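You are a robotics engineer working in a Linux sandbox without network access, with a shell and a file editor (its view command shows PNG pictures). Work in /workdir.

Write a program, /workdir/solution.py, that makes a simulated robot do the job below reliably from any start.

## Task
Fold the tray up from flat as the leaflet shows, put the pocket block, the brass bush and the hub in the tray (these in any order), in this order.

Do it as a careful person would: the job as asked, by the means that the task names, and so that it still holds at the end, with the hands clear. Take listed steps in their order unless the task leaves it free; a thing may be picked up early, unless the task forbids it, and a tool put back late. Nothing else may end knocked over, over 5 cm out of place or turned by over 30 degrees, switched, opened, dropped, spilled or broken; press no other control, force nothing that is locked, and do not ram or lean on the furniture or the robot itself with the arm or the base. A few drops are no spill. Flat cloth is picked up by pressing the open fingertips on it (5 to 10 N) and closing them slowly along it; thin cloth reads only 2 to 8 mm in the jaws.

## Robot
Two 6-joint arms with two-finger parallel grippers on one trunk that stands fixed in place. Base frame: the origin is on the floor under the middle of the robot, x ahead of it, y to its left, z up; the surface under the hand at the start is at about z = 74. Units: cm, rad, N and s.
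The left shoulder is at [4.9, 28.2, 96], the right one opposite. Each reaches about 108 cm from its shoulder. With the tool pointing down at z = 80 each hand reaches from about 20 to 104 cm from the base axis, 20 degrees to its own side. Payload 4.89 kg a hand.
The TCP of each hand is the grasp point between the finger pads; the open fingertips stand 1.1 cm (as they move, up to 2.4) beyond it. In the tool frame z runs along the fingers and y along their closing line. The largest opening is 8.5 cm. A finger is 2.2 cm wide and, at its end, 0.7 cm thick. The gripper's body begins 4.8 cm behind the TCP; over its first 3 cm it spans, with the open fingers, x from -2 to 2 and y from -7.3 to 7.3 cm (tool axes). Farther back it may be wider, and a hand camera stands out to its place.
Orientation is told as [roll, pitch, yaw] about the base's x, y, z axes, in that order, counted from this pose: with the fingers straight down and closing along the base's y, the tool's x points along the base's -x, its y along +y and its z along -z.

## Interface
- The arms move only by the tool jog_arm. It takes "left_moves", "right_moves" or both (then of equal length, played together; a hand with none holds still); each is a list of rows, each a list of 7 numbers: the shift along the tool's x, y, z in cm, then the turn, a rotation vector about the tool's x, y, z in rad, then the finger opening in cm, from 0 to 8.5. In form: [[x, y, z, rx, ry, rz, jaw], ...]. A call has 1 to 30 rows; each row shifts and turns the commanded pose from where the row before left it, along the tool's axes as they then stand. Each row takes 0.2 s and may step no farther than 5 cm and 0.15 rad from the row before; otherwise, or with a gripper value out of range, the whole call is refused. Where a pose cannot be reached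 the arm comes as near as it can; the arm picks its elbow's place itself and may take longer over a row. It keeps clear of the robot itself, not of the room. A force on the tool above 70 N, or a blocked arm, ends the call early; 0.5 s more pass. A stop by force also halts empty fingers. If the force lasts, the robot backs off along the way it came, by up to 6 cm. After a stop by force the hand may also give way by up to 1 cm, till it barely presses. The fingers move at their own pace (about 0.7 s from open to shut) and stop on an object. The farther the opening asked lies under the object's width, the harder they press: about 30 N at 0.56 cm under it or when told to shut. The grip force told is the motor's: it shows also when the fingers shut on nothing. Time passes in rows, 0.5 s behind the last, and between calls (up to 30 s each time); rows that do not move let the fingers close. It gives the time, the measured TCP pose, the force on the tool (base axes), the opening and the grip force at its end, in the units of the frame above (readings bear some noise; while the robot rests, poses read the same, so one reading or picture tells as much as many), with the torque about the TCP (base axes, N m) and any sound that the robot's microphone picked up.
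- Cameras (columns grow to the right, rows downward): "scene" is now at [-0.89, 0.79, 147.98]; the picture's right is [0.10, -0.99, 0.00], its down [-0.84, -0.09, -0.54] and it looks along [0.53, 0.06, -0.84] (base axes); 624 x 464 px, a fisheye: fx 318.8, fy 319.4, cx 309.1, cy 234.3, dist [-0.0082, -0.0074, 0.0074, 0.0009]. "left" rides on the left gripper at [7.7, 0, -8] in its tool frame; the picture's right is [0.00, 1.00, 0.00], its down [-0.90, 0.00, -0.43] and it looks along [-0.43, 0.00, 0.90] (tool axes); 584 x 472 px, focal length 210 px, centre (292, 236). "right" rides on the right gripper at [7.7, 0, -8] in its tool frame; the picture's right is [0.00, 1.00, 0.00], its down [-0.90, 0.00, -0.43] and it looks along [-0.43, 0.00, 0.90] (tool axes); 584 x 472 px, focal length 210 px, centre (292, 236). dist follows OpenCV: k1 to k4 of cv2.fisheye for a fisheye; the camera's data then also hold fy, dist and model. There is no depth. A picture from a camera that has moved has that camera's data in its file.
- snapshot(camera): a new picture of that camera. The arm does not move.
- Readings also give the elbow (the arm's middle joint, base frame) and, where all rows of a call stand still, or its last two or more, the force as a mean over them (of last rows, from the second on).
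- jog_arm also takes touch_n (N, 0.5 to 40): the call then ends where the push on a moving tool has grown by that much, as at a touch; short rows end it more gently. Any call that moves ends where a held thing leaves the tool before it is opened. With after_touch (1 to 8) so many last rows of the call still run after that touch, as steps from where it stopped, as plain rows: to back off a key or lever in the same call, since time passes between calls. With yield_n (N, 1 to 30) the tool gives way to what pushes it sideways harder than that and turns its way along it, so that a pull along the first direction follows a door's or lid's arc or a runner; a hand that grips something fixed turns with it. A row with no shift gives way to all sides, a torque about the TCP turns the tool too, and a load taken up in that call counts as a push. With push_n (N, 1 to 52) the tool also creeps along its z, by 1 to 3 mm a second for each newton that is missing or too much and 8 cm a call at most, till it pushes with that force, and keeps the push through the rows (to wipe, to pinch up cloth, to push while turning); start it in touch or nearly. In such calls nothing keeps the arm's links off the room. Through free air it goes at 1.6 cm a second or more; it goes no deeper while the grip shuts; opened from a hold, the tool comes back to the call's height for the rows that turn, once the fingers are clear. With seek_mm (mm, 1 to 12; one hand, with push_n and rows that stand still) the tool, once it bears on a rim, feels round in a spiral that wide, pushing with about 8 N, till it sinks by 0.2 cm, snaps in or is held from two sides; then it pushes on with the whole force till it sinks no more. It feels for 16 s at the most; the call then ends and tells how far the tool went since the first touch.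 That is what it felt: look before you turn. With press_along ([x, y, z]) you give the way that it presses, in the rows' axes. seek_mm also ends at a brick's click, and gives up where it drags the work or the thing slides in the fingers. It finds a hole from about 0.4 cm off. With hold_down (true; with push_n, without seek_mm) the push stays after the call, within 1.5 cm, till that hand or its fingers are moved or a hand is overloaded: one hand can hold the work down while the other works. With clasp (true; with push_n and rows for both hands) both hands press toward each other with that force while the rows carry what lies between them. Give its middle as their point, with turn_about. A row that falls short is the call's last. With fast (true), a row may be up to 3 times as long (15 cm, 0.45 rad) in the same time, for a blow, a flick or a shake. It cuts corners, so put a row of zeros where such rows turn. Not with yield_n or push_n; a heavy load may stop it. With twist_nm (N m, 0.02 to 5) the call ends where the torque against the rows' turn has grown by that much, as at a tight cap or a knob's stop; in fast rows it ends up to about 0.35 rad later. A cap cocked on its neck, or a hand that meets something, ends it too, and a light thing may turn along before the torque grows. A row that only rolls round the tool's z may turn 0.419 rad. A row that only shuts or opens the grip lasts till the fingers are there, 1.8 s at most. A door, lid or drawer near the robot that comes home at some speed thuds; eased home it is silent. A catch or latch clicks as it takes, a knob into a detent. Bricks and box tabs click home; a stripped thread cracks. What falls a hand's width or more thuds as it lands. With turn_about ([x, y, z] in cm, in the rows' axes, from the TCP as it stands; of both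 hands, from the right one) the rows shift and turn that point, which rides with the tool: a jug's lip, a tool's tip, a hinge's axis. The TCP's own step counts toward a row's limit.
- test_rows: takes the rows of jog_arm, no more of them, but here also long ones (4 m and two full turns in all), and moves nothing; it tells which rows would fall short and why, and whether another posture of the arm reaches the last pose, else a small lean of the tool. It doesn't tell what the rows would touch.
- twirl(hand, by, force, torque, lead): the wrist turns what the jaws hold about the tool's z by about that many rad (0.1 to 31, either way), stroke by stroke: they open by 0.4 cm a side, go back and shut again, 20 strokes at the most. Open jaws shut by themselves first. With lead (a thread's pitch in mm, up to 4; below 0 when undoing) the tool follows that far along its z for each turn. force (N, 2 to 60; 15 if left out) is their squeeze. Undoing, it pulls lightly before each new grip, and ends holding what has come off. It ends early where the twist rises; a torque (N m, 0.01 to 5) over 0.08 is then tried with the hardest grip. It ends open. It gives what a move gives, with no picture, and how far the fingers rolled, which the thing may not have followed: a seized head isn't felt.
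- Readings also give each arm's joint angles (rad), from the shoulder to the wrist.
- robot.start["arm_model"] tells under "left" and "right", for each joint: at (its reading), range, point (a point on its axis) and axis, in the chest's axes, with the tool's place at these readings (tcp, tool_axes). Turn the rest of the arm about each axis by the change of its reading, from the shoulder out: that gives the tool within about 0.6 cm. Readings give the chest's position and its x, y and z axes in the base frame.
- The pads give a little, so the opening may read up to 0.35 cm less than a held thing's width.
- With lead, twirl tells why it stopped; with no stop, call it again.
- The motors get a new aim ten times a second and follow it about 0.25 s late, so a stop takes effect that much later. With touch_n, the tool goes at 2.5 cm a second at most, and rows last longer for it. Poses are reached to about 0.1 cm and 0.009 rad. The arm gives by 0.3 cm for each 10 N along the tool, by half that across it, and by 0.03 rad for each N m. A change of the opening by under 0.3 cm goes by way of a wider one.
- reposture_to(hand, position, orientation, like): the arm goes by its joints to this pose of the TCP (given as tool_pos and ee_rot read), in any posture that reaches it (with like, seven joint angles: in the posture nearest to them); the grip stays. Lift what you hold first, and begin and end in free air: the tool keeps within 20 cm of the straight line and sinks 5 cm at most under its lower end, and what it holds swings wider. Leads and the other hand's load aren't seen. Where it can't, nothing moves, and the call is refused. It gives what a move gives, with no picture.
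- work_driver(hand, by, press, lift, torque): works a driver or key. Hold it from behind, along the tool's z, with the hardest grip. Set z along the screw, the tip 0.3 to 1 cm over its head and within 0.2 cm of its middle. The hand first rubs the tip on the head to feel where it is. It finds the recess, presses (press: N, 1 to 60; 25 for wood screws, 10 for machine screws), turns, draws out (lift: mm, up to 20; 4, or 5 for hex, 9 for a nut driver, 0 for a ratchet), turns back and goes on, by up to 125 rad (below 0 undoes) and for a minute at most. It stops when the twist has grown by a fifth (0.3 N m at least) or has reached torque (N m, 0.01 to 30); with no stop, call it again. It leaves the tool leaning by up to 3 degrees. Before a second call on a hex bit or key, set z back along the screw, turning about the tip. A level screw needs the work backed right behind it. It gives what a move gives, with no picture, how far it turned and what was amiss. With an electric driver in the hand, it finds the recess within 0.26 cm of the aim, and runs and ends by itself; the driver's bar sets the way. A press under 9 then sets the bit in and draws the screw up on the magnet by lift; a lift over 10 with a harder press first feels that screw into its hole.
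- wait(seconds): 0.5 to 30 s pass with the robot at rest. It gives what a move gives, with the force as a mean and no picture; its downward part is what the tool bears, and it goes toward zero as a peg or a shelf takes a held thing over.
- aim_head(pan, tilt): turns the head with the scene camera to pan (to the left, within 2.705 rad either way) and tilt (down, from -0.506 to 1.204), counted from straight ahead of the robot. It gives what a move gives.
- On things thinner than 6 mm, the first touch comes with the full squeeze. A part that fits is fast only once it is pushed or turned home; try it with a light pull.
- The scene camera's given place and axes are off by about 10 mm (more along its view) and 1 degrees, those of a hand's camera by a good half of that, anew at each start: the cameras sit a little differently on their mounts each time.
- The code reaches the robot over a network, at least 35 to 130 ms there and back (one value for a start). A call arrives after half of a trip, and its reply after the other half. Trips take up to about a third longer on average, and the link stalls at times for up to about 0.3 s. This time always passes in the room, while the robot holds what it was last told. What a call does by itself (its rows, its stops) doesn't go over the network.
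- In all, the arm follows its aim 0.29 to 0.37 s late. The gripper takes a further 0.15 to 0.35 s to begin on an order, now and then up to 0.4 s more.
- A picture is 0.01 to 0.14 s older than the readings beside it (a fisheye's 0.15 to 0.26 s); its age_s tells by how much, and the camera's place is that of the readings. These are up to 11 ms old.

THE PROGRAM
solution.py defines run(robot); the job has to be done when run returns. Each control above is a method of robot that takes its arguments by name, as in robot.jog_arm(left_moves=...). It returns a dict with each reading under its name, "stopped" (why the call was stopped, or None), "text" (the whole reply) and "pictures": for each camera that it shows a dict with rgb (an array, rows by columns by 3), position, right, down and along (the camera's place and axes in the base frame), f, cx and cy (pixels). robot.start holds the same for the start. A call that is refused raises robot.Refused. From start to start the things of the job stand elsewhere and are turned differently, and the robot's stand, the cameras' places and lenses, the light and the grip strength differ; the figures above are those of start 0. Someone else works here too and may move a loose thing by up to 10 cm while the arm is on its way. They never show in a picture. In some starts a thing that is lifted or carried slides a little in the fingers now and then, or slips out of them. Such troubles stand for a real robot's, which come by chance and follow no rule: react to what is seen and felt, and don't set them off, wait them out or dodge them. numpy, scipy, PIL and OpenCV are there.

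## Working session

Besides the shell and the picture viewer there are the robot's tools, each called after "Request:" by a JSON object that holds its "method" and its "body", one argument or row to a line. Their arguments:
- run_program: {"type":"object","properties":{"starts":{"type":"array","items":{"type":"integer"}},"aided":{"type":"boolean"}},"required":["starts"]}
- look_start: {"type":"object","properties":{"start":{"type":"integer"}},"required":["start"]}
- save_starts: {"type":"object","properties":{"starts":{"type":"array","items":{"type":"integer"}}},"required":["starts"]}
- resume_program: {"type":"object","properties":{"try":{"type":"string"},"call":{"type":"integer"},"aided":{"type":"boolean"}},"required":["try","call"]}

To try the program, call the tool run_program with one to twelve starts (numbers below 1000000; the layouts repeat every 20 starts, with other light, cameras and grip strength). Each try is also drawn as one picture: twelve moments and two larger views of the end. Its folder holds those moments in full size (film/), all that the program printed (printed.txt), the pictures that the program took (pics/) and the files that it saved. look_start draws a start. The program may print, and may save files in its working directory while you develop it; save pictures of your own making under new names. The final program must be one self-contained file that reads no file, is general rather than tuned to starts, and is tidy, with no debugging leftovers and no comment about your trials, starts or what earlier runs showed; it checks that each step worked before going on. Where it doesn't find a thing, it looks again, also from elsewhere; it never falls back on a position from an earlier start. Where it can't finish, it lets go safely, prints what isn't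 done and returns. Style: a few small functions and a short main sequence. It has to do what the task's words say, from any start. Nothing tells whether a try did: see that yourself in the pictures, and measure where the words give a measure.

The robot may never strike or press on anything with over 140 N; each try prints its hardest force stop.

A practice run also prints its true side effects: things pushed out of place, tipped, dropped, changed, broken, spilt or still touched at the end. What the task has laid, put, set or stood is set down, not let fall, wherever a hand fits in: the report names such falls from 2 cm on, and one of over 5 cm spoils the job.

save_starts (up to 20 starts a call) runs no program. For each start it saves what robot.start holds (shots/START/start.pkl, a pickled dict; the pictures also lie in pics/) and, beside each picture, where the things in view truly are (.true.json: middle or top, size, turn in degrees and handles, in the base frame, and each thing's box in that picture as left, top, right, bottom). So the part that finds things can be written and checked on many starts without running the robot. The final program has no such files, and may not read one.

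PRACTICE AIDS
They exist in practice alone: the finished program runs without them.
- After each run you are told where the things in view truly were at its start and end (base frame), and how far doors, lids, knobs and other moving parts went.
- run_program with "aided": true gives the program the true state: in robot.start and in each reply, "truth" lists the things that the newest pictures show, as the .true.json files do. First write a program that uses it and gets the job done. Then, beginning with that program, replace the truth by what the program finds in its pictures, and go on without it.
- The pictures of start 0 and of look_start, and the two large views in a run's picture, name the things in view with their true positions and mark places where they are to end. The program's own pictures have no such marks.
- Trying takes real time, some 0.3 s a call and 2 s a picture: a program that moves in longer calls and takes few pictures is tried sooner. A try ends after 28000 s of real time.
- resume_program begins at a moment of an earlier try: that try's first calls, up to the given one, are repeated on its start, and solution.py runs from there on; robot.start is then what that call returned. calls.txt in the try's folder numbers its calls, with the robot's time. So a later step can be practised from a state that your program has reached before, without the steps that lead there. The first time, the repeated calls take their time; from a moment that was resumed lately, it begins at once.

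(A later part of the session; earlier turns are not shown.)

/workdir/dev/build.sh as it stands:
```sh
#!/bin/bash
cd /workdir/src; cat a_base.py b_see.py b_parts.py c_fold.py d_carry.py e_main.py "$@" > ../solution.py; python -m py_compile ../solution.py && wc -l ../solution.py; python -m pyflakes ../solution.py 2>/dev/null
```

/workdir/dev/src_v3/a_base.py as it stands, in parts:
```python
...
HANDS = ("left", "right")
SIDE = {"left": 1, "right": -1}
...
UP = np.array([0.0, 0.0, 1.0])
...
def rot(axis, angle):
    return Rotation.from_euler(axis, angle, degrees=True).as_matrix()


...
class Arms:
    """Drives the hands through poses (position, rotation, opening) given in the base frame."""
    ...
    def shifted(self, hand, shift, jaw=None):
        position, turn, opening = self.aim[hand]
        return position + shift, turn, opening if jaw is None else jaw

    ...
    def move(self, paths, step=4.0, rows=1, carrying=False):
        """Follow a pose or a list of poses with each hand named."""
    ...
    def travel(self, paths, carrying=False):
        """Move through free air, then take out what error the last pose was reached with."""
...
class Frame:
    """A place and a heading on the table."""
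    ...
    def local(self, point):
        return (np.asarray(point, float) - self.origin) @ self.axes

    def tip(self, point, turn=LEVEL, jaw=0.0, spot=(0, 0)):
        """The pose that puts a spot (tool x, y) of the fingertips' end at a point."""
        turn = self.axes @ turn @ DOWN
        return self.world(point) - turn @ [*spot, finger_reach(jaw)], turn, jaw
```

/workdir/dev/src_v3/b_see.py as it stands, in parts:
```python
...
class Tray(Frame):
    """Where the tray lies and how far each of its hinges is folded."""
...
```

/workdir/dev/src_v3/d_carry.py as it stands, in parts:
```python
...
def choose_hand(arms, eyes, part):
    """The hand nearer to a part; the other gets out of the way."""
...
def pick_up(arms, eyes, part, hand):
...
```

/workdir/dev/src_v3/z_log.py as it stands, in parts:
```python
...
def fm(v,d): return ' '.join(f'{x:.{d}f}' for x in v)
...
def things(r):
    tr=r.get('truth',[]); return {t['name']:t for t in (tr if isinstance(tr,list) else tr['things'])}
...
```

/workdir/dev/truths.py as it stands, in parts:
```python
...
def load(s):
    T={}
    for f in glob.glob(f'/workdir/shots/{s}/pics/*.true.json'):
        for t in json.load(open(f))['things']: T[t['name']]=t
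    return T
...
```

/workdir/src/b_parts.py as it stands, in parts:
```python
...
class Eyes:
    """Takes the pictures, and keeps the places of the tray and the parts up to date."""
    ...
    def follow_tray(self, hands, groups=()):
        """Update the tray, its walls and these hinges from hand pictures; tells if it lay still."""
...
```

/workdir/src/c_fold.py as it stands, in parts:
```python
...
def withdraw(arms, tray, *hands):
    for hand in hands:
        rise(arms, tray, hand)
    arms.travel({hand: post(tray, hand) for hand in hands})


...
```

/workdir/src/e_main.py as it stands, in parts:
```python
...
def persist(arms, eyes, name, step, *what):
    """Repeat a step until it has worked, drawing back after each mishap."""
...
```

Request:
{"method": "run_program", "body": {
  "starts": [27,54,56,59],
  "aided": true
}}

```text
start 27: the program ran to its end; ended at 637 s after 309 calls; force stops 0; side effects: none; picture: runs/044_start27/film.png
truly, at the start (base frame, cm): tray middle [42.3, 0.5, 74.1], turned -112.0 degrees; pocket block middle [49.9, 28.8, 75.1], turned -177.0 degrees; tray inside top [42.7, 0.4, 74.3], turned -112.0 degrees; brass bush middle [47.1, -43.9, 75.6], turned 144.0 degrees; hub middle [59.5, -35.1, 75.3], turned 20.0 degrees; tray left inner wall middle [49.6, 18.2, 74.1], turned to 0.0 degrees (shut 90.0, open 0.0); tray left wall top middle [48.5, 15.6, 74.1], turned to 0.0 degrees (shut 90.0, open 0.0); tray left back ear middle [55.3, 9.5, 74.1], turned to 0.0 degrees (shut 90.0, open 0.0); tray left outer wall middle [47.4, 12.9, 74.1], turned to 0.0 degrees (shut 90.0, open 0.0); tray left front ear middle [39.4, 16.0, 74.1], turned to 0.0 degrees (shut 90.0, open 0.0); tray leaflet middle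 [68.3, -5.1, 87.3], turned -100.0 degrees; tray back wall middle [50.4, -2.8, 74.1], turned to 0.0 degrees (shut 90.0, open 0.0); tray front wall middle [34.3, 3.8, 74.1], turned to 0.0 degrees (shut 90.0, open 0.0); tray right back ear middle [45.3, -14.9, 74.1], turned to 0.0 degrees (shut 90.0, open 0.0); tray right inner wall middle [35.1, -17.2, 74.1], turned to 0.0 degrees (shut 90.0, open 0.0); tray right outer wall middle [37.3, -11.9, 74.1], turned to 0.0 degrees (shut 90.0, open 0.0)
truly, at the end (base frame, cm): tray middle [41.8, 0.6, 74.1], turned -114.0 degrees; pocket block middle [43.9, 4.4, 75.4], turned 156.0 degrees; tray inside top [42.2, 0.5, 74.3], turned -114.0 degrees; brass bush middle [43.0, -4.8, 75.9], turned 142.0 degrees; hub middle [38.4, -3.0, 75.6], turned 20.0 degrees; tray left wall top middle [46.0, 10.3, 79.2], turned to 89.9 degrees (shut 90.0, open 0.0); tray left outer wall middle [46.2, 10.6, 76.7], turned to 89.4 degrees (shut 90.0, open 0.0); tray right back ear middle [40.8, -10.4, 76.6], turned to 89.5 degrees (shut 90.0, open 0.0); tray left inner wall middle [45.9, 9.9, 76.7], turned to 89.3 degrees (shut 90.0, open 0.0); tray right wall top middle [37.6, -9.0, 79.2], turned to 93.0 degrees (shut 90.0, open 0.0); tray right outer wall middle [37.5, -9.3, 76.7], turned to 89.4 degrees (shut 90.0, open 0.0); tray right inner wall middle [37.8, -8.7, 76.7], turned to 86.2 degrees (shut 90.0, open 0.0); duct tape middle [79.0, 48.0, 76.4], turned -90.0 degrees; tray right front ear middle [34.4, -7.6, 76.7], turned to 89.5 degrees (shut 90.0, open 0.0); tray leaflet middle [68.3, -5.1, 87.3], turned -100.0 degrees; tray back wall middle [47.5, -1.8, 76.7], turned to 89.3 degrees (shut 90.0, open 0.0)
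truly, parts that move: tray left inner wall turns from 90 (shut) to 0 (open) degrees: 0 at the start, 0 to 108.2 on the way, 89.3 at the end; tray left wall top turns from 90 (shut) to 0 (open) degrees: 0 at the start, -0.1 to 98.6 on the way, 89.9 at the end; tray left back ear turns from 90 (shut) to 0 (open) degrees: 0 at the start, -0.6 to 150.1 on the way, 89.5 at the end; tray left outer wall turns from 90 (shut) to 0 (open) degrees: 0 at the start, -0.1 to 91.2 on the way, 89.4 at the end; tray left front ear turns from 90 (shut) to 0 (open) degrees: 0 at the start, 0 to 150.1 on the way, 89.5 at the end; tray back wall turns from 90 (shut) to 0 (open) degrees: 0 at the start, 0 to 134.4 on the way, 89.3 at the end; tray front wall turns from 90 (shut) to 0 (open) degrees: 0 at the start, 0 to 130.6 on the way, 87.2 at the end; tray right back ear turns from 90 (shut) to 0 (open) degrees: 0 at the start, -0.6 to 148 on the way, 89.5 at the end
The tray is folded and filled.

start 54: the program ran to its end; ended at 653 s after 323 calls; force stops 0; side effects: none; picture: runs/044_start54/film.png
truly, at the start (base frame, cm): tray middle [57.1, 0.2, 74.1], turned 44.0 degrees; pocket block middle [60.4, 33.7, 75.1], turned 7.0 degrees; tray inside top [56.8, 0.5, 74.3], turned 44.0 degrees; brass bush middle [58.6, -32.9, 75.6], turned -86.0 degrees; hub middle [60.7, -22.6, 75.3], turned -22.0 degrees; tray right back ear middle [60.7, 15.5, 74.1], turned to 0.0 degrees (shut 90.0, open 0.0); tray back wall middle [51.1, 6.5, 74.1], turned to 0.0 degrees (shut 90.0, open 0.0); tray right outer wall middle [66.8, 9.5, 74.1], turned to 0.0 degrees (shut 90.0, open 0.0); tray right wall top middle [68.9, 11.5, 74.1], turned to 0.0 degrees (shut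 90.0, open 0.0); tray right inner wall middle [70.9, 13.4, 74.1], turned to 0.0 degrees (shut 90.0, open 0.0); tray left back ear middle [41.6, -2.7, 74.1], turned to 0.0 degrees (shut 90.0, open 0.0); tray left front ear middle [53.5, -15.1, 74.1], turned to 0.0 degrees (shut 90.0, open 0.0); tray right front ear middle [72.6, 3.1, 74.1], turned to 0.0 degrees (shut 90.0, open 0.0); tray front wall middle [63.1, -6.1, 74.1], turned to 0.0 degrees (shut 90.0, open 0.0); tray left outer wall middle [47.4, -9.0, 74.1], turned to 0.0 degrees (shut 90.0, open 0.0); tray left inner wall middle [43.3, -13.0, 74.1], turned to 0.0 degrees (shut 90.0, open 0.0)
truly, at the end (base frame, cm): tray middle [56.8, 0.0, 74.1], turned 43.0 degrees; pocket block middle [59.9, 2.7, 75.4], turned -47.0 degrees; tray inside top [56.5, 0.3, 74.3], turned 43.0 degrees; brass bush middle [55.9, -5.1, 75.9], turned -86.0 degrees; hub middle [52.1, -1.2, 75.6], turned -32.0 degrees; tray left front ear middle [51.6, -9.7, 76.6], turned to 89.5 degrees (shut 90.0, open 0.0); tray left wall top middle [49.1, -7.2, 79.2], turned to 91.8 degrees (shut 90.0, open 0.0); tray left outer wall middle [48.9, -7.4, 76.7], turned to 89.4 degrees (shut 90.0, open 0.0); tray left inner wall middle [49.4, -6.9, 76.7], turned to 87.4 degrees (shut 90.0, open 0.0); tray right wall top middle [64.5, 7.2, 79.2], turned to 92.1 degrees (shut 90.0, open 0.0); tray left back ear middle [46.8, -4.6, 76.6], turned to 89.5 degrees (shut 90.0, open 0.0); tray back wall middle [52.6, 4.5, 76.7], turned to 88.4 degrees (shut 90.0, open 0.0); tray right outer wall middle [64.7, 7.4, 76.7], turned to 89.4 degrees (shut 90.0, open 0.0); tray right inner wall middle [64.2, 6.9, 76.7], turned to 87.1 degrees (shut 90.0,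 open 0.0); tray front wall middle [61.1, -4.5, 76.7], turned to 88.6 degrees (shut 90.0, open 0.0)
truly, parts that move: tray right back ear turns from 90 (shut) to 0 (open) degrees: 0 at the start, 0 to 152.1 on the way, 89.5 at the end; tray back wall turns from 90 (shut) to 0 (open) degrees: 0 at the start, 0 to 132.8 on the way, 88.4 at the end; tray right outer wall turns from 90 (shut) to 0 (open) degrees: 0 at the start, -0.1 to 90.8 on the way, 89.4 at the end; tray right wall top turns from 90 (shut) to 0 (open) degrees: 0 at the start, 0 to 98.6 on the way, 92.1 at the end; tray right inner wall turns from 90 (shut) to 0 (open) degrees: 0 at the start, 0 to 99.4 on the way, 87.1 at the end; tray left back ear turns from 90 (shut) to 0 (open) degrees: 0 at the start, 0 to 151.5 on the way, 89.5 at the end; tray left front ear turns from 90 (shut) to 0 (open) degrees: 0 at the start, -4.1 to 153.4 on the way, 89.5 at the end; tray right front ear turns from 90 (shut) to 0 (open) degrees: 0 at the start, -4.1 to 152.6 on the way, 89.5 at the end
put the hub in the tray: the hub slipped out
The tray is folded and filled.

start 56: the program ran to its end; ended at 672 s after 326 calls; force stops 0; side effects: none; picture: runs/044_start56/film.png
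truly, at the start (base frame, cm): tray middle [62.9, -1.8, 74.1], turned -92.0 degrees; pocket block middle [62.9, 33.8, 75.1], turned -114.0 degrees; tray inside top [63.3, -1.9, 74.3], turned -92.0 degrees; brass bush middle [67.7, -25.5, 75.6], turned 92.0 degrees; hub middle [53.2, -32.5, 75.3], turned -36.0 degrees; tray left inner wall middle [63.7, 17.3, 74.1], turned to 0.0 degrees (shut 90.0, open 0.0); tray left wall top middle [63.6, 14.4, 74.1], turned to 0.0 degrees (shut 90.0, open 0.0); tray left outer wall middle [63.4, 11.5, 74.1], turned to 0.0 degrees (shut 90.0, open 0.0); tray left front ear middle [54.9, 11.7, 74.1], turned to 0.0 degrees (shut 90.0, open 0.0); tray left back ear middle [72.0, 11.0, 74.1], turned to 0.0 degrees (shut 90.0, open 0.0); tray right inner wall middle [62.1, -20.9, 74.1], turned to 0.0 degrees (shut 90.0, open 0.0); tray right wall top middle [62.2, -18.1, 74.1], turned to 0.0 degrees (shut 90.0, open 0.0); tray right back ear middle [70.9, -15.4, 74.1], turned to 0.0 degrees (shut 90.0, open 0.0); tray right outer wall middle [62.3, -15.2, 74.1], turned to 0.0 degrees (shut 90.0, open 0.0); tray right front ear middle [53.8, -14.7, 74.1], turned to 0.0 degrees (shut 90.0, open 0.0); tray front wall middle [54.2, -1.5, 74.1], turned to 0.0 degrees (shut 90.0, open 0.0)
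truly, at the end (base frame, cm): tray middle [62.5, -2.1, 74.1], turned -93.0 degrees; pocket block middle [62.7, 2.4, 75.4], turned 178.0 degrees; tray inside top [62.9, -2.1, 74.3], turned -93.0 degrees; brass bush middle [65.6, -6.6, 75.9], turned 92.0 degrees; hub middle [60.4, -6.2, 75.6], turned -36.0 degrees; tray right wall top middle [62.0, -12.6, 79.2], turned to 92.3 degrees (shut 90.0, open 0.0); tray left wall top middle [63.0, 8.4, 79.2], turned to 90.7 degrees (shut 90.0, open 0.0); tray right front ear middle [58.6, -12.4, 76.6], turned to 89.5 degrees (shut 90.0, open 0.0); tray right outer wall middle [62.0, -12.9, 76.7], turned to 89.4 degrees (shut 90.0, open 0.0); tray left outer wall middle [63.0, 8.7, 76.7], turned to 89.4 degrees (shut 90.0, open 0.0); tray right inner wall middle [62.0, -12.2, 76.7], turned to 86.9 degrees (shut 90.0, open 0.0); tray left inner wall middle [63.0, 8.0, 76.7], turned to 88.5 degrees (shut 90.0, open 0.0); tray right back ear middle [65.5, -12.8, 76.6], turned to 89.5 degrees (shut 90.0, open 0.0); tray front wall middle [56.4, -1.8, 76.7], turned to 90.3 degrees (shut 90.0, open 0.0)
truly, parts that move: tray left inner wall turns from 90 (shut) to 0 (open) degrees: 0 at the start, 0 to 108.8 on the way, 88.5 at the end; tray left wall top turns from 90 (shut) to 0 (open) degrees: 0 at the start, 0 to 98.5 on the way, 90.7 at the end; tray left outer wall turns from 90 (shut) to 0 (open) degrees: 0 at the start, -0.2 to 90.5 on the way, 89.4 at the end; tray left front ear turns from 90 (shut) to 0 (open) degrees: 0 at the start, -1.5 to 150.1 on the way, 89.5 at the end; tray left back ear turns from 90 (shut) to 0 (open) degrees: 0 at the start, 0 to 153.9 on the way, 89.5 at the end; tray right inner wall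 turns from 90 (shut) to 0 (open) degrees: 0 at the start, 0 to 107.3 on the way, 86.9 at the end; tray right wall top turns from 90 (shut) to 0 (open) degrees: 0 at the start, 0 to 98.8 on the way, 92.3 at the end; tray right back ear turns from 90 (shut) to 0 (open) degrees: 0 at the start, 0 to 150.5 on the way, 89.5 at the end
The tray is folded and filled.

start 59: the program ran to its end; ended at 669 s after 324 calls; force stops 0; side effects: none; picture: runs/044_start59/film.png
truly, at the start (base frame, cm): tray middle [56.0, 0.9, 74.1], turned -116.0 degrees; pocket block middle [65.7, 35.1, 75.1], turned 12.0 degrees; tray inside top [56.3, 0.7, 74.3], turned -116.0 degrees; brass bush middle [44.4, -22.2, 75.6], turned -158.0 degrees; hub middle [71.7, -38.8, 75.3], turned 158.0 degrees; tray left wall top middle [63.1, 15.5, 74.1], turned to 0.0 degrees (shut 90.0, open 0.0); tray left inner wall middle [64.3, 18.1, 74.1], turned to 0.0 degrees (shut 90.0, open 0.0); tray left outer wall middle [61.8, 12.9, 74.1], turned to 0.0 degrees (shut 90.0, open 0.0); tray left front ear middle [54.0, 16.5, 74.1], turned to 0.0 degrees (shut 90.0, open 0.0); tray left back ear middle [69.4, 9.0, 74.1], turned to 0.0 degrees (shut 90.0, open 0.0); tray front wall middle [48.1, 4.7, 74.1], turned to 0.0 degrees (shut 90.0, open 0.0); tray back wall middle [63.8, -2.9, 74.1], turned to 0.0 degrees (shut 90.0, open 0.0); tray right back ear middle [57.9, -14.8, 74.1], turned to 0.0 degrees (shut 90.0, open 0.0); tray right inner wall middle [47.6, -16.4, 74.1], turned to 0.0 degrees (shut 90.0, open 0.0); tray right wall top middle [48.9, -13.8, 74.1], turned to 0.0 degrees (shut 90.0, open 0.0); tray right outer wall middle [50.1, -11.2, 74.1], turned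 to 0.0 degrees (shut 90.0, open 0.0)
truly, at the end (base frame, cm): tray middle [55.9, 1.0, 74.1], turned -117.0 degrees; pocket block middle [58.0, 5.0, 75.4], turned -27.0 degrees; tray inside top [56.2, 0.8, 74.3], turned -117.0 degrees; brass bush middle [56.5, -4.4, 75.9], turned -162.0 degrees; hub middle [52.5, -2.0, 75.6], turned 158.0 degrees; tray right wall top middle [51.2, -8.4, 79.2], turned to 91.0 degrees (shut 90.0, open 0.0); tray right back ear middle [54.3, -10.0, 76.7], turned to 89.5 degrees (shut 90.0, open 0.0); tray right outer wall middle [51.0, -8.7, 76.7], turned to 89.4 degrees (shut 90.0, open 0.0); tray right inner wall middle [51.3, -8.1, 76.7], turned to 88.2 degrees (shut 90.0, open 0.0); tray left wall top middle [60.6, 10.4, 79.2], turned to 93.0 degrees (shut 90.0, open 0.0); tray right front ear middle [48.0, -6.8, 76.7], turned to 89.5 degrees (shut 90.0, open 0.0); tray left outer wall middle [60.7, 10.7, 76.7], turned to 89.4 degrees (shut 90.0, open 0.0); tray left inner wall middle [60.4, 10.1, 76.7], turned to 86.2 degrees (shut 90.0, open 0.0); tray left back ear middle [63.7, 8.8, 76.7], turned to 89.5 degrees (shut 90.0, open 0.0); tray front wall middle [50.3, 3.8, 76.7], turned to 87.6 degrees (shut 90.0, open 0.0); tray back wall middle [61.5, -1.8, 76.7], turned to 87.6 degrees (shut 90.0, open 0.0)
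truly, parts that move: tray left wall top turns from 90 (shut) to 0 (open) degrees: 0 at the start, 0 to 98.6 on the way, 93 at the end; tray left inner wall turns from 90 (shut) to 0 (open) degrees: 0 at the start, 0 to 99.4 on the way, 86.2 at the end; tray left outer wall turns from 90 (shut) to 0 (open) degrees: 0 at the start, -0.2 to 90.6 on the way, 89.4 at the end; tray left front ear turns from 90 (shut) to 0 (open) degrees: 0 at the start, -0.3 to 153 on the way, 89.5 at the end; tray left back ear turns from 90 (shut) to 0 (open) degrees: 0 at the start, -0.5 to 149.6 on the way, 89.5 at the end; tray front wall turns from 90 (shut) to 0 (open) degrees: 0 at the start, 0 to 133.8 on the way, 87.6 at the end; tray back wall turns from 90 (shut) to 0 (open) degrees: 0 at the start, 0 to 134.3 on the way, 87.6 at the end; tray right back ear turns from 90 (shut) to 0 (open) degrees: 0 at the start, -0.5 to 148.2 on the way, 89.5 at the end
The tray is folded and filled.
```

```bash
cd /workdir && cat src/x_exp.py src/x1.py; grep -n "stow/choose_hand\|inspect" runs/044_start56/trace.txt | cut -c1-120; grep -n "slipped\|w 0.00/2.*pick_up\|pick_up " runs/044_start54/trace.txt | cut -c1-150
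```

```text
import sys
def things(r):
    tr=r.get('truth',[]); return {t['name']:t for t in (tr if isinstance(tr,list) else tr['things'])}
def fm(v,d): return ' '.join(f'{x:.{d}f}' for x in v)
def setup(robot,jaws):
    robot.start.setdefault('chest position',[0,0,96]); robot.start['arm_model']={h:{'point':[[6,42*SIDE[h],0]]} for h in HANDS}
    arms=Arms(robot)
    for h in HANDS: arms.aim[h]=(*arms.aim[h][:2],jaws.get(h,arms.aim[h][2]))
    return arms
def peek(arms,tray,tag,h='left',name='left',cams=None):
    T={}
    for cam in cams or (OTHER[h],h,'scene'):
        T.update(things(arms.robot.snapshot(camera=cam)))
        keys=[f'tray {name} {k}' for k in('outer wall','wall top','inner wall')]
        if all(k in T for k in keys): break
    o,t,i=[T[k]['now'] if k in T else np.nan for k in keys]
    u=5.1*cosd(o)+0.65*cosd(o+t)+5.1*cosd(o+t+i)
    ex=' '.join(f"{T[k]['now']:.1f}" if k in T else '-' for k in ('tray front wall','tray back wall',f'tray {name} front ear',f'tray {name} back ear'))
    print(f"{tag:7s} {o:.1f} {t:.1f} {i:.1f} u {u:.3f} | {ex} | tip {fm(tray.local(arms.fingertip(h)),2)} F {fm(arms.force(h)@tray.axes,0)} w {arms.width(h):.2f}/{arms.reply[h+'_gripper_force']:.0f} clicks {arms.clicks} oth {tray.local(arms.fingertip(OTHER[h]))[2]:.2f} F {arms.force(OTHER[h])[2]:.1f}")
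def run(robot):
    arms=setup(robot,{'left':3.05,'right':6.5}); tray=Frame([42.3,0.5,74],-23.0); hand='left'; s=1
    def at(u, z, jaw): return tray.tip([0, s * (10.85 + u), z], jaw=jaw, spot=(0, -s * jaw / 2))
    def top(z,x=0): return tray.tip([x, 10.3, z], crosswise(hand))
    peek(arms,tray,'start')
    for dz in (0.6,0.15,0.15,0.1):
        arms.move({'right': arms.shifted('right', dz*UP)}, rows=3); peek(arms,tray,'ease')
    for u, z in ((-2.3, 0.8), (-1.7, 0.9), (-1.2, 0.95), (-0.7,0.95)):
        arms.move({hand: at(u, z, 0.15 - u)}, rows=3); peek(arms,tray,f'u{u}')
    arms.move({hand: arms.shifted(hand, 0, 0.0)}, rows=4); peek(arms,tray,'shut')
    arms.move({hand: arms.shifted(hand, 0, 0.75)}, rows=4); peek(arms,tray,'light')
    arms.move({hand: arms.shifted(hand, -0.9*UP)}, rows=5); peek(arms,tray,'down')
    arms.move({hand: [arms.shifted(hand, 0.4*UP,1.3),arms.shifted(hand, 0.9*UP,4),arms.shifted(hand, 9*UP,4)]}, rows=4); peek(arms,tray,'out')
    arms.travel({hand:[top(9),top(6.2)]})
    for z in (5.2,4.6,4.0):
        arms.move({hand:top(z)},rows=3); peek(arms,tray,f'z{z}')
    arms.move({hand:top(9)},rows=3); peek(arms,tray,'off')
250:261 566s stow/choose_hand |R c -10.88 -36.56 21.99 t -10.95 -36.61 22.06 F 0 0 -0 w 8.47/0  
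275:284 602s stow/choose_hand |L c -14.41 35.35 22.00 t -14.63 35.17 21.84 F -1 -0 0 w 8.52/0  
295:302 632s stow/choose_hand |L c -14.38 35.33 22.00 t -14.37 35.31 21.93 F 1 -0 -0 w 8.52/0  
317:320 663s inspect/withdraw |L c 3.00 12.00 15.00 t 3.06 11.92 14.83 F -1 1 0 w 0.02/21 |R c 3.00 -12.00 15.00 t 3.00 
318:322 SEE inspect/follow_tray q 0.99 at 62.6 -2.1 -2.7 err 0.13 0.03 w+=90/89 e-+=86/90 e++=90/90 e--=86/90 e+-=88/90 
319:323 667s inspect |L c -14.31 35.37 22.00 t -14.33 35.43 22.24 F 0 0 -0 w 8.53/0  
320:324 668s inspect/seen_inside |R c 3.00 0.00 15.00 t 3.05 0.08 15.00 F -1 -1 -0 w 8.52/0  
230:253 532s stow/carry/pick_up |L c -22.03 25.58 6.50 t -22.06 25.40 6.33 F 0 -0 -0 w 7.04/0  
232:255 538s stow/carry/pick_up |L c -22.06 25.41 0.33 t -22.17 25.46 0.22 F -1 0 0 w 4.81/34  
233:256 540s stow/carry/pick_up |L c -22.03 25.58 8.00 t -22.10 25.71 7.82 F 0 -0 -2 w 4.81/34  
250:271 564s stow/carry/pick_up |R c 19.06 -12.56 6.97 t 19.10 -12.61 6.80 F 1 0 0 w 5.13/0  
252:273 570s stow/carry/pick_up |R c 19.10 -12.61 1.03 t 19.07 -12.39 1.04 F 0 1 -1 w 2.98/35  
253:274 572s stow/carry/pick_up |R c 19.06 -12.56 8.64 t 19.14 -12.35 8.64 F -0 0 0 w 1.40/2  
264:286 588s stow/carry/pick_up |R c 19.30 -12.00 6.97 t 19.30 -11.91 6.96 F -0 -0 -0 w 5.13/0  
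266:288 593s stow/carry/pick_up |R c 19.29 -11.91 1.18 t 19.28 -11.75 1.16 F -0 0 1 w 2.89/35  
267:289 595s stow/carry/pick_up |R c 19.30 -12.00 8.70 t 19.51 -11.81 8.59 F -0 0 -2 w 2.89/35  
284:304 617s stow/carry/pick_up |R c 25.37 -21.11 6.57 t 25.52 -21.07 6.47 F 0 0 0 w 5.20/0  
286:306 623s stow/carry/pick_up |R c 25.52 -21.06 0.69 t 25.47 -21.08 0.60 F 1 -1 0 w 2.96/35  
287:307 625s stow/carry/pick_up |R c 25.37 -21.11 8.30 t 25.47 -21.10 8.50 F 1 0 -2 w 2.96/35  
```

```bash
cd /workdir && cat > dev/resume_head.py <<'E'
# resume_head.py RUN N -> prints code that restores the eyes as they were at call N
import pickle,sys,glob,numpy as np
L=pickle.load(open(glob.glob(f'/workdir/runs/{sys.argv[1]}/log.pkl')[0],'rb')); n=int(sys.argv[2])
e=min((x for x in L if x['n']>n),key=lambda x:x['n']); M={x['cam']:x['mount'].round(3).tolist() for x in L if x['cam']!='scene'}
P={}
for x in L:
    if x['n']<=e['n']:
        for k in('pocket block','hub','brass bush'):
            if k in x['truth']: P[k]=(x['truth'][k]['centre'][:2],x['truth'][k]['yaw'])
print(f'''
def restore(robot):
    robot.start.setdefault('chest position',[0,0,96]); robot.start['arm_model']={{h:{{'point':[[6,42*SIDE[h],0]]}} for h in HANDS}}
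    arms,eyes=Arms(robot),Eyes(robot); G['eyes']=eyes; G['T']={{}}; G['n']={n}
    for h in HANDS: arms.aim[h]=(*arms.aim[h][:2],0.0)
    eyes.table={e['table']}; eyes.mounts={{h:np.array(m) for h,m in {M}.items()}}
    eyes.tray=Tray([0,0,eyes.table],0); eyes.tray.state=np.array({e['state'].round(2).tolist()})
    for p in eyes.parts: xy,yaw={P}[p.name]; p.place=Frame([*xy,eyes.table],yaw)
    return arms,eyes
''')
E
cat > src/x2.py <<'E'
def tell(eyes,tag):
    T={}
    for c in ('scene','left','right'): T.update(things(eyes.robot.snapshot(camera=c)))
    print(tag,'; '.join(f"{k} {fm(eyes.tray.local(T[k]['centre']),1)} tilt {T[k].get('tilt')}" for k in('pocket block','hub','brass bush') if k in T))
def spill(arms,eyes,part,where,height,tilt,axis='y'):
    hand=choose_hand(arms,eyes,part); pick_up(arms,eyes,part,hand)
    place=Frame(where,part.place.yaw)
    arms.travel({hand:place.tip([0,0,9],rot(axis,tilt))},carrying=True)
    arms.travel({hand:place.tip([0,0,height],rot(axis,tilt))},carrying=True)
    arms.move({hand:arms.shifted(hand,0,8.5)},rows=5)
    arms.travel({hand:[arms.shifted(hand,8*UP),place.tip([0,0,18],jaw=8.5)]}); withdraw(arms,eyes.tray,*HANDS); tell(eyes,'spilt '+part.name)
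def finish(arms,eyes):
    for part in eyes.parts:
        eyes.follow_tray(HANDS) if part is eyes.parts[0] else None
        print(part.name,persist(arms,eyes,part.name,stow,part)); tell(eyes,'after')
    print('inspect',persist(arms,eyes,'inspect',inspect))
E
cat > src/x3.py <<'E'
def _run(robot):
    arms,eyes=restore(robot); block,hub,bush=eyes.parts
    spill(arms,eyes,bush,bush.place.origin,4.5,60)
    spill(arms,eyes,hub,hub.place.origin,5.5,75)
    finish(arms,eyes)
E
python dev/resume_head.py 044_start56 260 > src/x_head.py; dev/build.sh z_log.py x_head.py x2.py x3.py; sed -n 258,262p runs/044_start56/calls.txt
```

```text
1298 ../solution.py
258 563.1 s jog_arm
259 563.2 s snapshot
260 563.3 s snapshot
261 566.1 s jog_arm
262 568.9 s jog_arm
```

Request:
{"method": "resume_program", "body": {
  "try": "044_start56",
  "call": 260,
  "aided": true
}}

```text
start 56: the program ran to its end; ended at 727 s after 110 calls; force stops 1, the hardest at 84 N; side effects: none; picture: runs/045_start56/film.png
truly, at the start (base frame, cm): tray middle [62.9, -1.8, 74.1], turned -92.0 degrees; pocket block middle [62.9, 33.8, 75.1], turned -114.0 degrees; tray inside top [63.3, -1.9, 74.3], turned -92.0 degrees; brass bush middle [67.7, -25.5, 75.6], turned 92.0 degrees; hub middle [53.2, -32.5, 75.3], turned -36.0 degrees; tray left inner wall middle [63.7, 17.3, 74.1], turned to 0.0 degrees (shut 90.0, open 0.0); tray left wall top middle [63.6, 14.4, 74.1], turned to 0.0 degrees (shut 90.0, open 0.0); tray left outer wall middle [63.4, 11.5, 74.1], turned to 0.0 degrees (shut 90.0, open 0.0); tray left front ear middle [54.9, 11.7, 74.1], turned to 0.0 degrees (shut 90.0, open 0.0); tray left back ear middle [72.0, 11.0, 74.1], turned to 0.0 degrees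 (shut 90.0, open 0.0); tray right inner wall middle [62.1, -20.9, 74.1], turned to 0.0 degrees (shut 90.0, open 0.0); tray right wall top middle [62.2, -18.1, 74.1], turned to 0.0 degrees (shut 90.0, open 0.0); tray right back ear middle [70.9, -15.4, 74.1], turned to 0.0 degrees (shut 90.0, open 0.0); tray right outer wall middle [62.3, -15.2, 74.1], turned to 0.0 degrees (shut 90.0, open 0.0); tray right front ear middle [53.8, -14.7, 74.1], turned to 0.0 degrees (shut 90.0, open 0.0); tray front wall middle [54.2, -1.5, 74.1], turned to 0.0 degrees (shut 90.0, open 0.0)
truly, at the end (base frame, cm): tray middle [63.0, -2.5, 74.1], turned -93.0 degrees; pocket block middle [63.0, 1.8, 75.4], turned 177.0 degrees; tray inside top [63.4, -2.5, 74.3], turned -93.0 degrees; brass bush middle [65.5, -6.6, 75.9], turned 180.0 degrees; hub middle [60.5, -6.6, 75.6], turned 0.0 degrees; tray back wall middle [69.2, -2.8, 76.7], turned to 88.6 degrees (shut 90.0, open 0.0); tray left wall top middle [63.5, 8.0, 79.2], turned to 93.3 degrees (shut 90.0, open 0.0); tray right wall top middle [62.5, -13.0, 79.2], turned to 93.6 degrees (shut 90.0, open 0.0); tray front wall middle [56.9, -2.2, 76.7], turned to 90.3 degrees (shut 90.0, open 0.0); tray left inner wall middle [63.5, 7.6, 76.7], turned to 85.9 degrees (shut 90.0, open 0.0); tray right back ear middle [66.0, -13.2, 76.6], turned to 89.5 degrees (shut 90.0, open 0.0); tray right inner wall middle [62.5, -12.6, 76.7], turned to 85.6 degrees (shut 90.0, open 0.0); tray left outer wall middle [63.5, 8.3, 76.7], turned to 89.5 degrees (shut 90.0, open 0.0); tray right outer wall middle [62.4, -13.3, 76.7], turned to 89.5 degrees (shut 90.0, open 0.0); tray left front ear middle [60.1, 8.2, 76.6], turned to 89.5 degrees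 (shut 90.0, open 0.0); tray right front ear middle [59.0, -12.8, 76.6], turned to 89.5 degrees (shut 90.0, open 0.0)
truly, parts that move: tray left inner wall turns from 90 (shut) to 0 (open) degrees: 0 at the start, 0 to 107.1 on the way, 85.9 at the end; tray left wall top turns from 90 (shut) to 0 (open) degrees: 0 at the start, 0 to 98.5 on the way, 93.3 at the end; tray left outer wall turns from 90 (shut) to 0 (open) degrees: 0 at the start, -0.2 to 90.6 on the way, 89.5 at the end; tray left front ear turns from 90 (shut) to 0 (open) degrees: 0 at the start, -1.1 to 149.7 on the way, 89.5 at the end; tray left back ear turns from 90 (shut) to 0 (open) degrees: 0 at the start, 0 to 154 on the way, 89.5 at the end; tray right inner wall turns from 90 (shut) to 0 (open) degrees: 0 at the start, 0 to 99 on the way, 85.6 at the end; tray right wall top turns from 90 (shut) to 0 (open) degrees: 0 at the start, 0 to 99.2 on the way, 93.6 at the end; tray right back ear turns from 90 (shut) to 0 (open) degrees: 0 at the start, 0 to 149 on the way, 89.5 at the end
spilt brass bush pocket block -1.4 35.9 1.1 tilt 0; hub -7.9 -30.8 1.3 tilt 0; brass bush 12.0 -19.5 1.7 tilt 98
spilt hub pocket block -1.4 35.9 1.1 tilt 0; hub -11.6 -30.5 1.3 tilt 0; brass bush 12.0 -19.5 1.7 tilt 98
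pocket block True
after pocket block -0.4 4.2 1.4 tilt 0; hub -12.1 -30.2 1.3 tilt 0; brass bush 11.5 -19.2 1.7 tilt 98
hub True
after pocket block -0.3 4.4 1.4 tilt 0; hub -2.4 -4.2 1.6 tilt 0; brass bush 11.6 -19.0 1.7 tilt 98
brass bush True
after pocket block -0.3 4.4 1.4 tilt 0; hub -2.4 -4.1 1.6 tilt 0; brass bush 2.6 -3.9 1.9 tilt 98
inspect True
```

```bash
cd /workdir && grep "STOP\|PART" runs/045_start56/trace.txt | cut -c1-190; grep -n "stow" runs/045_start56/trace.txt | tail -22 | cut -c1-140; python dev/show.py 3 0.8 045_start56:$(grep "PART brass" runs/045_start56/trace.txt | awk '{print $1}' | sed -n 4p):bush 045_start56:$(grep "PART brass" runs/045_start56/trace.txt | awk '{print $1}' | sed -n 6p):bush 045_start56:999:bush
```

```text
263 PART brass bush True fits 0.93 71.0 -25.6 err 0.08 -0.14 yaw 87 z 75.6 tilt 0
265 PART brass bush True fits 0.92 70.2 -19.6 err 0.11 -0.62 yaw -53 z 75.6 tilt 0
268 PART brass bush True fits 0.93 70.2 -18.7 err 0.10 -0.06 yaw -88 z 75.6 tilt 0
270 PART brass bush True fits 0.92 70.1 -18.6 err 0.00 -0.02 yaw -2 z 75.6 tilt 0
282 PART hub True fits 0.94 53.3 -32.6 err 0.06 -0.14 yaw 34 z 75.3 tilt 0
284 PART hub True fits 0.94 53.2 -32.6 err 0.04 -0.13 yaw 31 z 75.3 tilt 0
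298 PART pocket block True fits 0.95 63.0 33.9 err 0.10 0.08 yaw -0 z 75.1 tilt 0
300 PART pocket block True fits 0.94 63.0 33.9 err 0.08 0.10 yaw -0 z 75.1 tilt 0
309 654s _run/finish/stow/carry/set_down/lower |L c -0.07 4.29 -0.01 t -0.16 4.19 0.86 F 0 0 -3 w 4.83/26 STOP stopped in row 11 (left hand): the force on the tool changed by as much as was 
313 PART pocket block True fits 0.95 63.2 1.9 err 0.17 0.08 yaw 0 z 75.4 tilt 0
313 PART hub False fits  49.7 -31.9 err 0.09 0.09 yaw 71 z 75.3 tilt 0
313 PART brass bush True fits 0.72 73.9 -22.7 err 0.21 -0.49 yaw -69 z 75.7 tilt 98
316 PART hub True fits 0.94 49.6 -32.1 err -0.02 -0.09 yaw -6 z 75.3 tilt 0
318 PART hub True fits 0.95 49.5 -32.1 err -0.05 -0.09 yaw -2 z 75.3 tilt 0
327 684s _run/finish/stow/carry/set_down/lower |R c -2.27 -4.29 0.71 t -2.37 -4.22 1.63 F 1 0 -1 w 3.00/26 STOP stopped in row 11 (right hand): the force on the tool changed by as much as wa
331 PART pocket block True fits 0.95 63.1 1.7 err 0.11 -0.07 yaw 0 z 75.4 tilt 0
331 PART hub True fits 0.94 60.5 -6.7 err 0.03 -0.15 yaw -25 z 75.6 tilt 0
331 PART brass bush True fits 0.72 73.8 -22.6 err 0.13 -0.42 yaw -68 z 75.7 tilt 98
334 PART brass bush True fits 0.73 74.0 -22.2 err 0.26 -0.03 yaw -50 z 75.7 tilt 98
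336 PART brass bush True fits 0.72 74.0 -22.3 err 0.32 -0.09 yaw -23 z 75.7 tilt 98
345 714s _run/finish/stow/carry/set_down/lower |R c 3.11 -4.25 0.33 t 2.96 -4.15 1.23 F -0 -0 -0 w 3.22/26 STOP stopped in row 11 (right hand): the force on the tool changed by as much as wa
349 PART pocket block True fits 0.96 63.1 1.7 err 0.14 -0.08 yaw 1 z 75.4 tilt 0
349 PART hub True fits 0.94 60.6 -6.9 err 0.05 -0.26 yaw -15 z 75.6 tilt 0
349 PART brass bush True fits 0.74 65.8 -7.0 err 0.29 -0.41 yaw -69 z 75.9 tilt 98
355 PART pocket block True fits 0.95 63.1 1.7 err 0.14 -0.10 yaw 0 z 75.4 tilt 0
355 PART hub True fits 0.93 60.6 -6.9 err 0.06 -0.28 yaw -19 z 75.6 tilt 0
355 PART brass bush True fits 0.74 65.8 -7.0 err 0.28 -0.41 yaw -68 z 75.9 tilt 98
65:324 SEE _run/finish/stow/carry/berth/follow_tray q 1.00 at 63.1 -2.6 -3.0 err 0.10 -0.08 w-=89/90 w+=90/89 e-+=86/90 e--=86/90 o+=91/90 t
66:325 678s _run/finish/stow/carry/set_down |R c -2.20 -4.30 9.01 t -2.27 -4.29 9.01 F -1 -0 -2 w 3.00/26  stops so far: 1, the hardest at 8
67:326 682s _run/finish/stow/carry/set_down/lower |R c -2.27 -4.29 3.31 t -2.29 -4.20 3.15 F -0 1 -0 w 3.00/26  stops so far: 1, the hardest
68:327 684s _run/finish/stow/carry/set_down/lower |R c -2.27 -4.29 0.71 t -2.37 -4.22 1.63 F 1 0 -1 w 3.00/26 STOP stopped in row 11 (right 
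69:328 686s _run/finish/stow/carry/set_down |R c -2.37 -4.22 1.81 t -2.37 -4.22 1.83 F -0 0 0 w 4.63/0  stops so far: 1, the hardest at 84 N
70:329 688s _run/finish/stow/carry/set_down |R c -2.37 -4.22 12.81 t -2.51 -4.08 12.85 F -0 0 -0 w 4.63/0  stops so far: 1, the hardest at 8
71:330 690s _run/finish/stow/seen_inside |R c 3.00 0.00 15.00 t 2.95 0.00 15.12 F 1 0 1 w 8.52/0  stops so far: 1, the hardest at 84 N
75:332 691s _run/finish/stow/choose_hand |L c -14.98 35.26 22.00 t -14.92 35.27 21.95 F 1 -0 -0 w 8.51/0  stops so far: 1, the hardest at 84
76:333 693s _run/finish/stow/carry/pick_up/hover |R c 11.77 -19.45 13.05 t 11.85 -19.29 12.91 F -1 -1 0 w 8.52/0  stops so far: 1, the harde
78:335 695s _run/finish/stow/carry/pick_up/hover |R c 11.88 -19.05 8.05 t 11.86 -19.19 8.00 F 1 -0 1 w 8.52/0  stops so far: 1, the hardest 
80:337 697s _run/finish/stow/carry/pick_up |R c 11.94 -19.11 6.58 t 11.96 -19.08 6.60 F 1 -0 -0 w 5.23/0  stops so far: 1, the hardest at 84
81:338 700s _run/finish/stow/carry/pick_up/lower |R c 11.95 -19.08 1.10 t 11.98 -19.09 1.22 F -0 -0 -1 w 5.23/0  stops so far: 1, the hardes
82:339 702s _run/finish/stow/carry/pick_up |R c 11.95 -19.08 0.84 t 11.97 -19.09 0.97 F -0 0 0 w 3.22/26  stops so far: 1, the hardest at 84
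83:340 704s _run/finish/stow/carry/pick_up |R c 11.94 -19.11 8.32 t 11.93 -19.19 8.28 F -0 1 -1 w 3.22/26  stops so far: 1, the hardest at 8
84:341 706s _run/finish/stow/carry/berth |R c 3.10 -4.30 8.62 t 3.27 -4.44 8.65 F 0 -0 -2 w 3.22/26  stops so far: 1, the hardest at 84 N
85:342 SEE _run/finish/stow/carry/berth/follow_tray q 0.95 at 63.1 -2.6 -2.9 err 0.13 -0.09 w-=91/90 w+=90/89 e-+=86/90 e--=86/90 o+=91/90 t
86:343 708s _run/finish/stow/carry/set_down |R c 3.10 -4.30 8.62 t 3.12 -4.25 8.63 F -0 0 -0 w 3.22/26  stops so far: 1, the hardest at 84 N
87:344 711s _run/finish/stow/carry/set_down/lower |R c 3.11 -4.25 2.93 t 3.07 -4.26 2.95 F 1 0 -2 w 3.22/26  stops so far: 1, the hardest at
88:345 714s _run/finish/stow/carry/set_down/lower |R c 3.11 -4.25 0.33 t 2.96 -4.15 1.23 F -0 -0 -0 w 3.22/26 STOP stopped in row 11 (right 
89:346 716s _run/finish/stow/carry/set_down |R c 2.96 -4.15 1.44 t 2.96 -4.16 1.44 F -1 0 0 w 4.89/0  stops so far: 1, the hardest at 84 N
90:347 718s _run/finish/stow/carry/set_down |R c 2.96 -4.15 12.44 t 2.93 -4.10 12.29 F 1 0 -0 w 4.89/0  stops so far: 1, the hardest at 84 N
91:348 719s _run/finish/stow/seen_inside |R c 3.00 -0.00 15.00 t 3.13 0.05 14.94 F 0 0 -0 w 8.53/0  stops so far: 1, the hardest at 84 N
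```

```bash
cd /workdir && grep -n "84 N" runs/045_start56/trace.txt | head -2 | cut -c1-260; grep -n "spill" runs/045_start56/trace.txt | cut -c1-150 | sed -n 7,30p
```

```text
1:261 567s _run/spill/choose_hand |L c -14.29 35.36 22.00 t -14.29 35.26 21.91 F 1 1 -1 w 8.51/0  stops so far: 1, the hardest at 84 N
2:262 569s _run/spill/pick_up/hover |R c 9.40 -22.96 13.05 t 9.56 -23.16 13.05 F 0 0 0 w 8.52/0  stops so far: 1, the hardest at 84 N
11:271 579s _run/spill/pick_up |R c 8.28 -16.12 6.58 t 8.41 -16.19 6.61 F -1 1 0 w 5.22/0  stops so far: 1, the hardest at 84 N
12:272 582s _run/spill/pick_up/lower |R c 8.42 -16.18 1.11 t 8.38 -16.21 1.15 F -0 -0 -0 w 5.22/0  stops so far: 1, the hardest at 84 N
13:273 584s _run/spill/pick_up |R c 8.42 -16.18 0.83 t 8.37 -16.21 0.88 F 0 0 1 w 2.99/26  stops so far: 1, the hardest at 84 N
14:274 586s _run/spill/pick_up |R c 8.28 -16.12 8.30 t 8.35 -16.08 8.47 F 0 -0 -2 w 2.99/26  stops so far: 1, the hardest at 84 N
15:275 589s _run/spill |R c 9.40 -22.92 9.03 t 9.41 -22.88 9.05 F 0 1 -2 w 2.99/26  stops so far: 1, the hardest at 84 N
16:276 590s _run/spill |R c 9.40 -22.92 4.53 t 9.33 -22.81 4.46 F -0 -0 -1 w 2.99/26  stops so far: 1, the hardest at 84 N
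17:277 593s _run/spill |R c 9.35 -21.74 5.09 t 9.35 -21.75 5.10 F 0 -0 -0 w 8.52/0  stops so far: 1, the hardest at 84 N
18:278 596s _run/spill |R c 9.40 -22.96 17.99 t 9.39 -22.99 18.15 F -1 -0 -1 w 8.47/0  stops so far: 1, the hardest at 84 N
19:279 599s _run/spill/withdraw |L c 3.00 12.00 15.00 t 2.97 12.13 14.94 F -0 1 1 w 0.00/21 |R c 3.00 -12.00 15.00 t 2.83 -12.01 14.91 F 0 -0 -0 w 0.0
20:280 602s _run/spill/choose_hand |L c -14.29 35.36 22.00 t -14.37 35.46 22.01 F 1 -0 0 w 8.50/0  stops so far: 1, the hardest at 84 N
21:281 604s _run/spill/pick_up/hover |R c -7.95 -30.79 13.46 t -7.97 -30.94 13.24 F -0 0 -0 w 8.53/0  stops so far: 1, the hardest at 84 N
23:283 605s _run/spill/pick_up/hover |R c -7.88 -30.92 8.46 t -7.80 -30.76 8.71 F -1 -1 -1 w 8.53/0  stops so far: 1, the hardest at 84 N
25:285 607s _run/spill/pick_up |R c -7.90 -30.92 6.97 t -7.86 -30.91 7.04 F -0 -1 -0 w 5.10/0  stops so far: 1, the hardest at 84 N
26:286 610s _run/spill/pick_up/lower |R c -7.86 -30.91 1.54 t -7.81 -30.96 1.52 F 0 -1 0 w 5.10/0  stops so far: 1, the hardest at 84 N
27:287 613s _run/spill/pick_up |R c -7.86 -30.91 1.28 t -7.82 -30.96 1.26 F -0 1 0 w 3.00/26  stops so far: 1, the hardest at 84 N
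28:288 614s _run/spill/pick_up |R c -7.90 -30.92 8.71 t -7.88 -30.94 8.69 F -1 0 -2 w 3.00/26  stops so far: 1, the hardest at 84 N
29:289 617s _run/spill |R c -7.90 -30.79 9.01 t -7.84 -30.84 8.93 F -0 1 -2 w 3.00/26  stops so far: 1, the hardest at 84 N
30:290 618s _run/spill |R c -7.90 -30.79 5.51 t -7.95 -30.70 5.39 F -0 -0 -1 w 3.00/26  stops so far: 1, the hardest at 84 N
31:291 621s _run/spill |R c -6.74 -30.70 5.71 t -6.75 -30.70 5.70 F 0 0 0 w 8.51/0  stops so far: 1, the hardest at 84 N
32:292 624s _run/spill |R c -7.95 -30.79 18.00 t -8.03 -30.84 18.14 F -0 -0 0 w 8.51/0  stops so far: 1, the hardest at 84 N
33:293 627s _run/spill/withdraw |L c 3.00 12.00 15.00 t 3.23 11.77 14.94 F -0 0 0 w 0.00/18 |R c 3.00 -12.00 15.00 t 2.97 -12.14 15.23 F -1 1 1 w 0.00
```

```bash
cd /workdir && ls runs/045_start56; grep -v "jog_arm$\|snapshot$\|wait$\|aim_head$" runs/045_start56/calls.txt | head; paste <(awk '{print $1,$2}' runs/044_start56/calls.txt) <(awk '{print $2,$4}' runs/045_start56/calls.txt) | awk 'NR<=260{d=$3-$2; if (NR>1 && (d-p>0.35 || p-d>0.35)) print $0, d-p; p=d}' | head -30
```

```text
calls.txt
film
film.png
log.pkl
pics
printed.txt
solution.py
trace.txt
74 141.3	139.8 jog_arm -0.9
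76 144.3	143.9 jog_arm 0.9
112 239.9	238.6 jog_arm -0.9
136 295.8	295.3 jog_arm 0.9
147 321.1	321.5 jog_arm 0.9
167 373.6	373.0 jog_arm -1
177 401.5	401.3 jog_arm 0.4
188 423.7	424.6 jog_arm 0.8
189 425.2	425.5 jog_arm -0.6
193 431.2	430.6 jog_arm -0.8
194 432.6	432.9 jog_arm 0.9
195 434.9	434.6 jog_arm -0.6
196 436.6	436.9 jog_arm 0.6
197 442.9	438.9 jog_arm -4.3
202 452.1	448.7 jog_arm 0.7
235 519.7	517.0 jog_arm 0.7
236 521.3	517.9 jog_arm -0.7
237 522.6	520.1 jog_arm 0.9
240 526.5	524.7 jog_arm 0.7
242 530.9	529.7 jog_arm 0.5
243 532.2	532.3 jog_arm 1.3
246 536.5	537.8 jog_arm 1.3
```

```bash
cd /workdir && grep -E "^(18[4-9]|19[0-9]|20[0-2]) " runs/044_start56/trace.txt | cut -c1-250; echo; grep -c "left the tool" runs/04[234]*/trace.txt | tr '\n' ' '; grep -h "left the tool" runs/04[234]*/trace.txt | awk '{print $3}' | sort | uniq -c
```

```text
184 417s lock_end/hook_flap |L c -0.00 10.67 4.40 t 0.10 10.65 4.41 F 0 0 2 w 6.58/0 |r c 0.01 -10.43 4.52 t -0.06 -10.23 4.74 F 0 -1 6 w 6.59/1  
185 419s lock_end/hook_flap |L c 0.00 9.04 4.19 t 0.13 8.96 4.10 F -0 1 -0 w 4.11/1 |r c 0.01 -10.43 4.52 t -0.05 -10.23 4.75 F 1 -1 7 w 6.59/1  
186 421s lock_end/hook_flap |L c -0.00 9.20 3.53 t 0.15 9.15 3.65 F 0 -0 1 w 3.95/0 |r c 0.01 -10.43 4.50 t -0.03 -10.23 4.90 F -1 -0 5 w 6.52/0 STOP stopped in row 3 (left hand): the held thing left the tool; the commanded pose is now the measured o
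187 422s lock_end/hook_flap |L c -0.00 9.20 3.50 t 0.01 9.28 3.51 F -1 2 2 w 3.61/4 |R c 0.01 -10.43 4.53 t 0.03 -10.38 4.74 F -0 1 9 w 6.64/2  
188 424s lock_end/hook_flap |L c 0.00 9.45 2.83 t -0.03 9.33 3.28 F -0 0 1 w 3.48/0 STOP stopped in row 3 (left hand): the held thing left the tool; the commanded pose is now the measured one 
189 425s lock_end/hook_flap |L c 0.00 9.45 2.80 t 0.05 9.41 2.93 F -0 -1 2 w 3.10/0 |R c 0.01 -10.43 4.53 t 0.07 -10.40 4.78 F -1 -2 8 w 6.63/2  
190 427s lock_end/hook_flap |L c -0.00 9.47 1.70 t 0.06 9.46 1.85 F 1 -1 2 w 3.10/1 |r c 0.01 -10.43 4.53 t 0.07 -10.40 4.77 F -1 -1 8 w 6.63/2  
191 428s lock_end/hook_flap |L c -0.00 9.47 0.70 t 0.00 9.49 0.70 F -0 -1 2 w 3.10/1 |r c 0.01 -10.43 4.53 t 0.07 -10.40 4.77 F -0 -0 8 w 6.63/2  
192 429s lock_end |R c 0.00 -10.70 5.09 t -0.00 -10.74 4.94 F -1 -0 2 w 6.48/0  
193 431s lock_end/pinch_flap |L c 0.00 9.78 0.80 t 0.03 9.78 0.83 F -0 1 0 w 2.49/2  
194 433s lock_end/pinch_flap |L c -0.00 10.08 0.90 t 0.01 10.03 0.93 F 1 -2 0 w 1.81/6  
195 435s lock_end/pinch_flap |L c 0.00 10.33 0.95 t 0.10 10.26 0.93 F 0 1 0 w 1.50/5  
196 437s lock_end/pinch_flap |L c 0.00 10.58 0.95 t 0.09 10.56 0.93 F -1 -2 0 w 0.93/13  
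197 443s lock_end/pinch_flap |L c 0.00 10.58 0.95 t 0.09 10.58 0.94 F 1 -1 -0 w 0.93/14  
198 444s lock_end/pinch_flap |L c 0.00 10.58 0.95 t 0.09 10.58 0.94 F -0 -1 0 w 0.93/14  
199 446s lock_end/pinch_flap |L c 0.00 10.58 0.05 t 0.09 10.58 0.76 F -3 -1 16 w 0.93/14  heard: click, click
200 449s lock_end/pinch_flap |L c 0.00 10.58 9.19 t 0.07 10.70 9.34 F 1 1 -0 w 4.03/0 |r c 0.00 -10.70 5.09 t -0.03 -10.74 5.00 F -1 -1 3 w 6.48/0  
201 451s lock_end/withdraw/rise |L c 0.00 10.58 11.85 t 0.14 10.53 11.82 F 0 -1 0 w 4.03/0  
202 452s lock_end/withdraw |L c 3.00 12.00 15.00 t 3.03 11.88 15.01 F 0 1 1 w 0.01/18 |r c 0.00 -10.70 5.09 t -0.03 -10.74 5.00 F -0 -1 3 w 6.48/0  

runs/042_start20/trace.txt:4 runs/042_start21/trace.txt:8 runs/042_start22/trace.txt:2 runs/042_start24/trace.txt:3 runs/042_start25/trace.txt:4 runs/042_start26/trace.txt:2 runs/043_start27/trace.txt:0 runs/043_start29/trace.txt:4 runs/043_start30/trace.txt:3 runs/043_start31/trace.txt:3 runs/043_start34/trace.txt:3 runs/043_start36/trace.txt:1 runs/043_start37/trace.txt:3 runs/043_start38/trace.txt:4 runs/044_start27/trace.txt:4 runs/044_start54/trace.txt:4 runs/044_start56/trace.txt:5 runs/044_start59/trace.txt:6       1 lock_end/hold_ears
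     27 lock_end/hook_flap
     21 lock_end/pinch_flap
     12 lock_end/review/withdraw/rise
      1 stow/carry/berth
      1 stow/carry/pick_up
```

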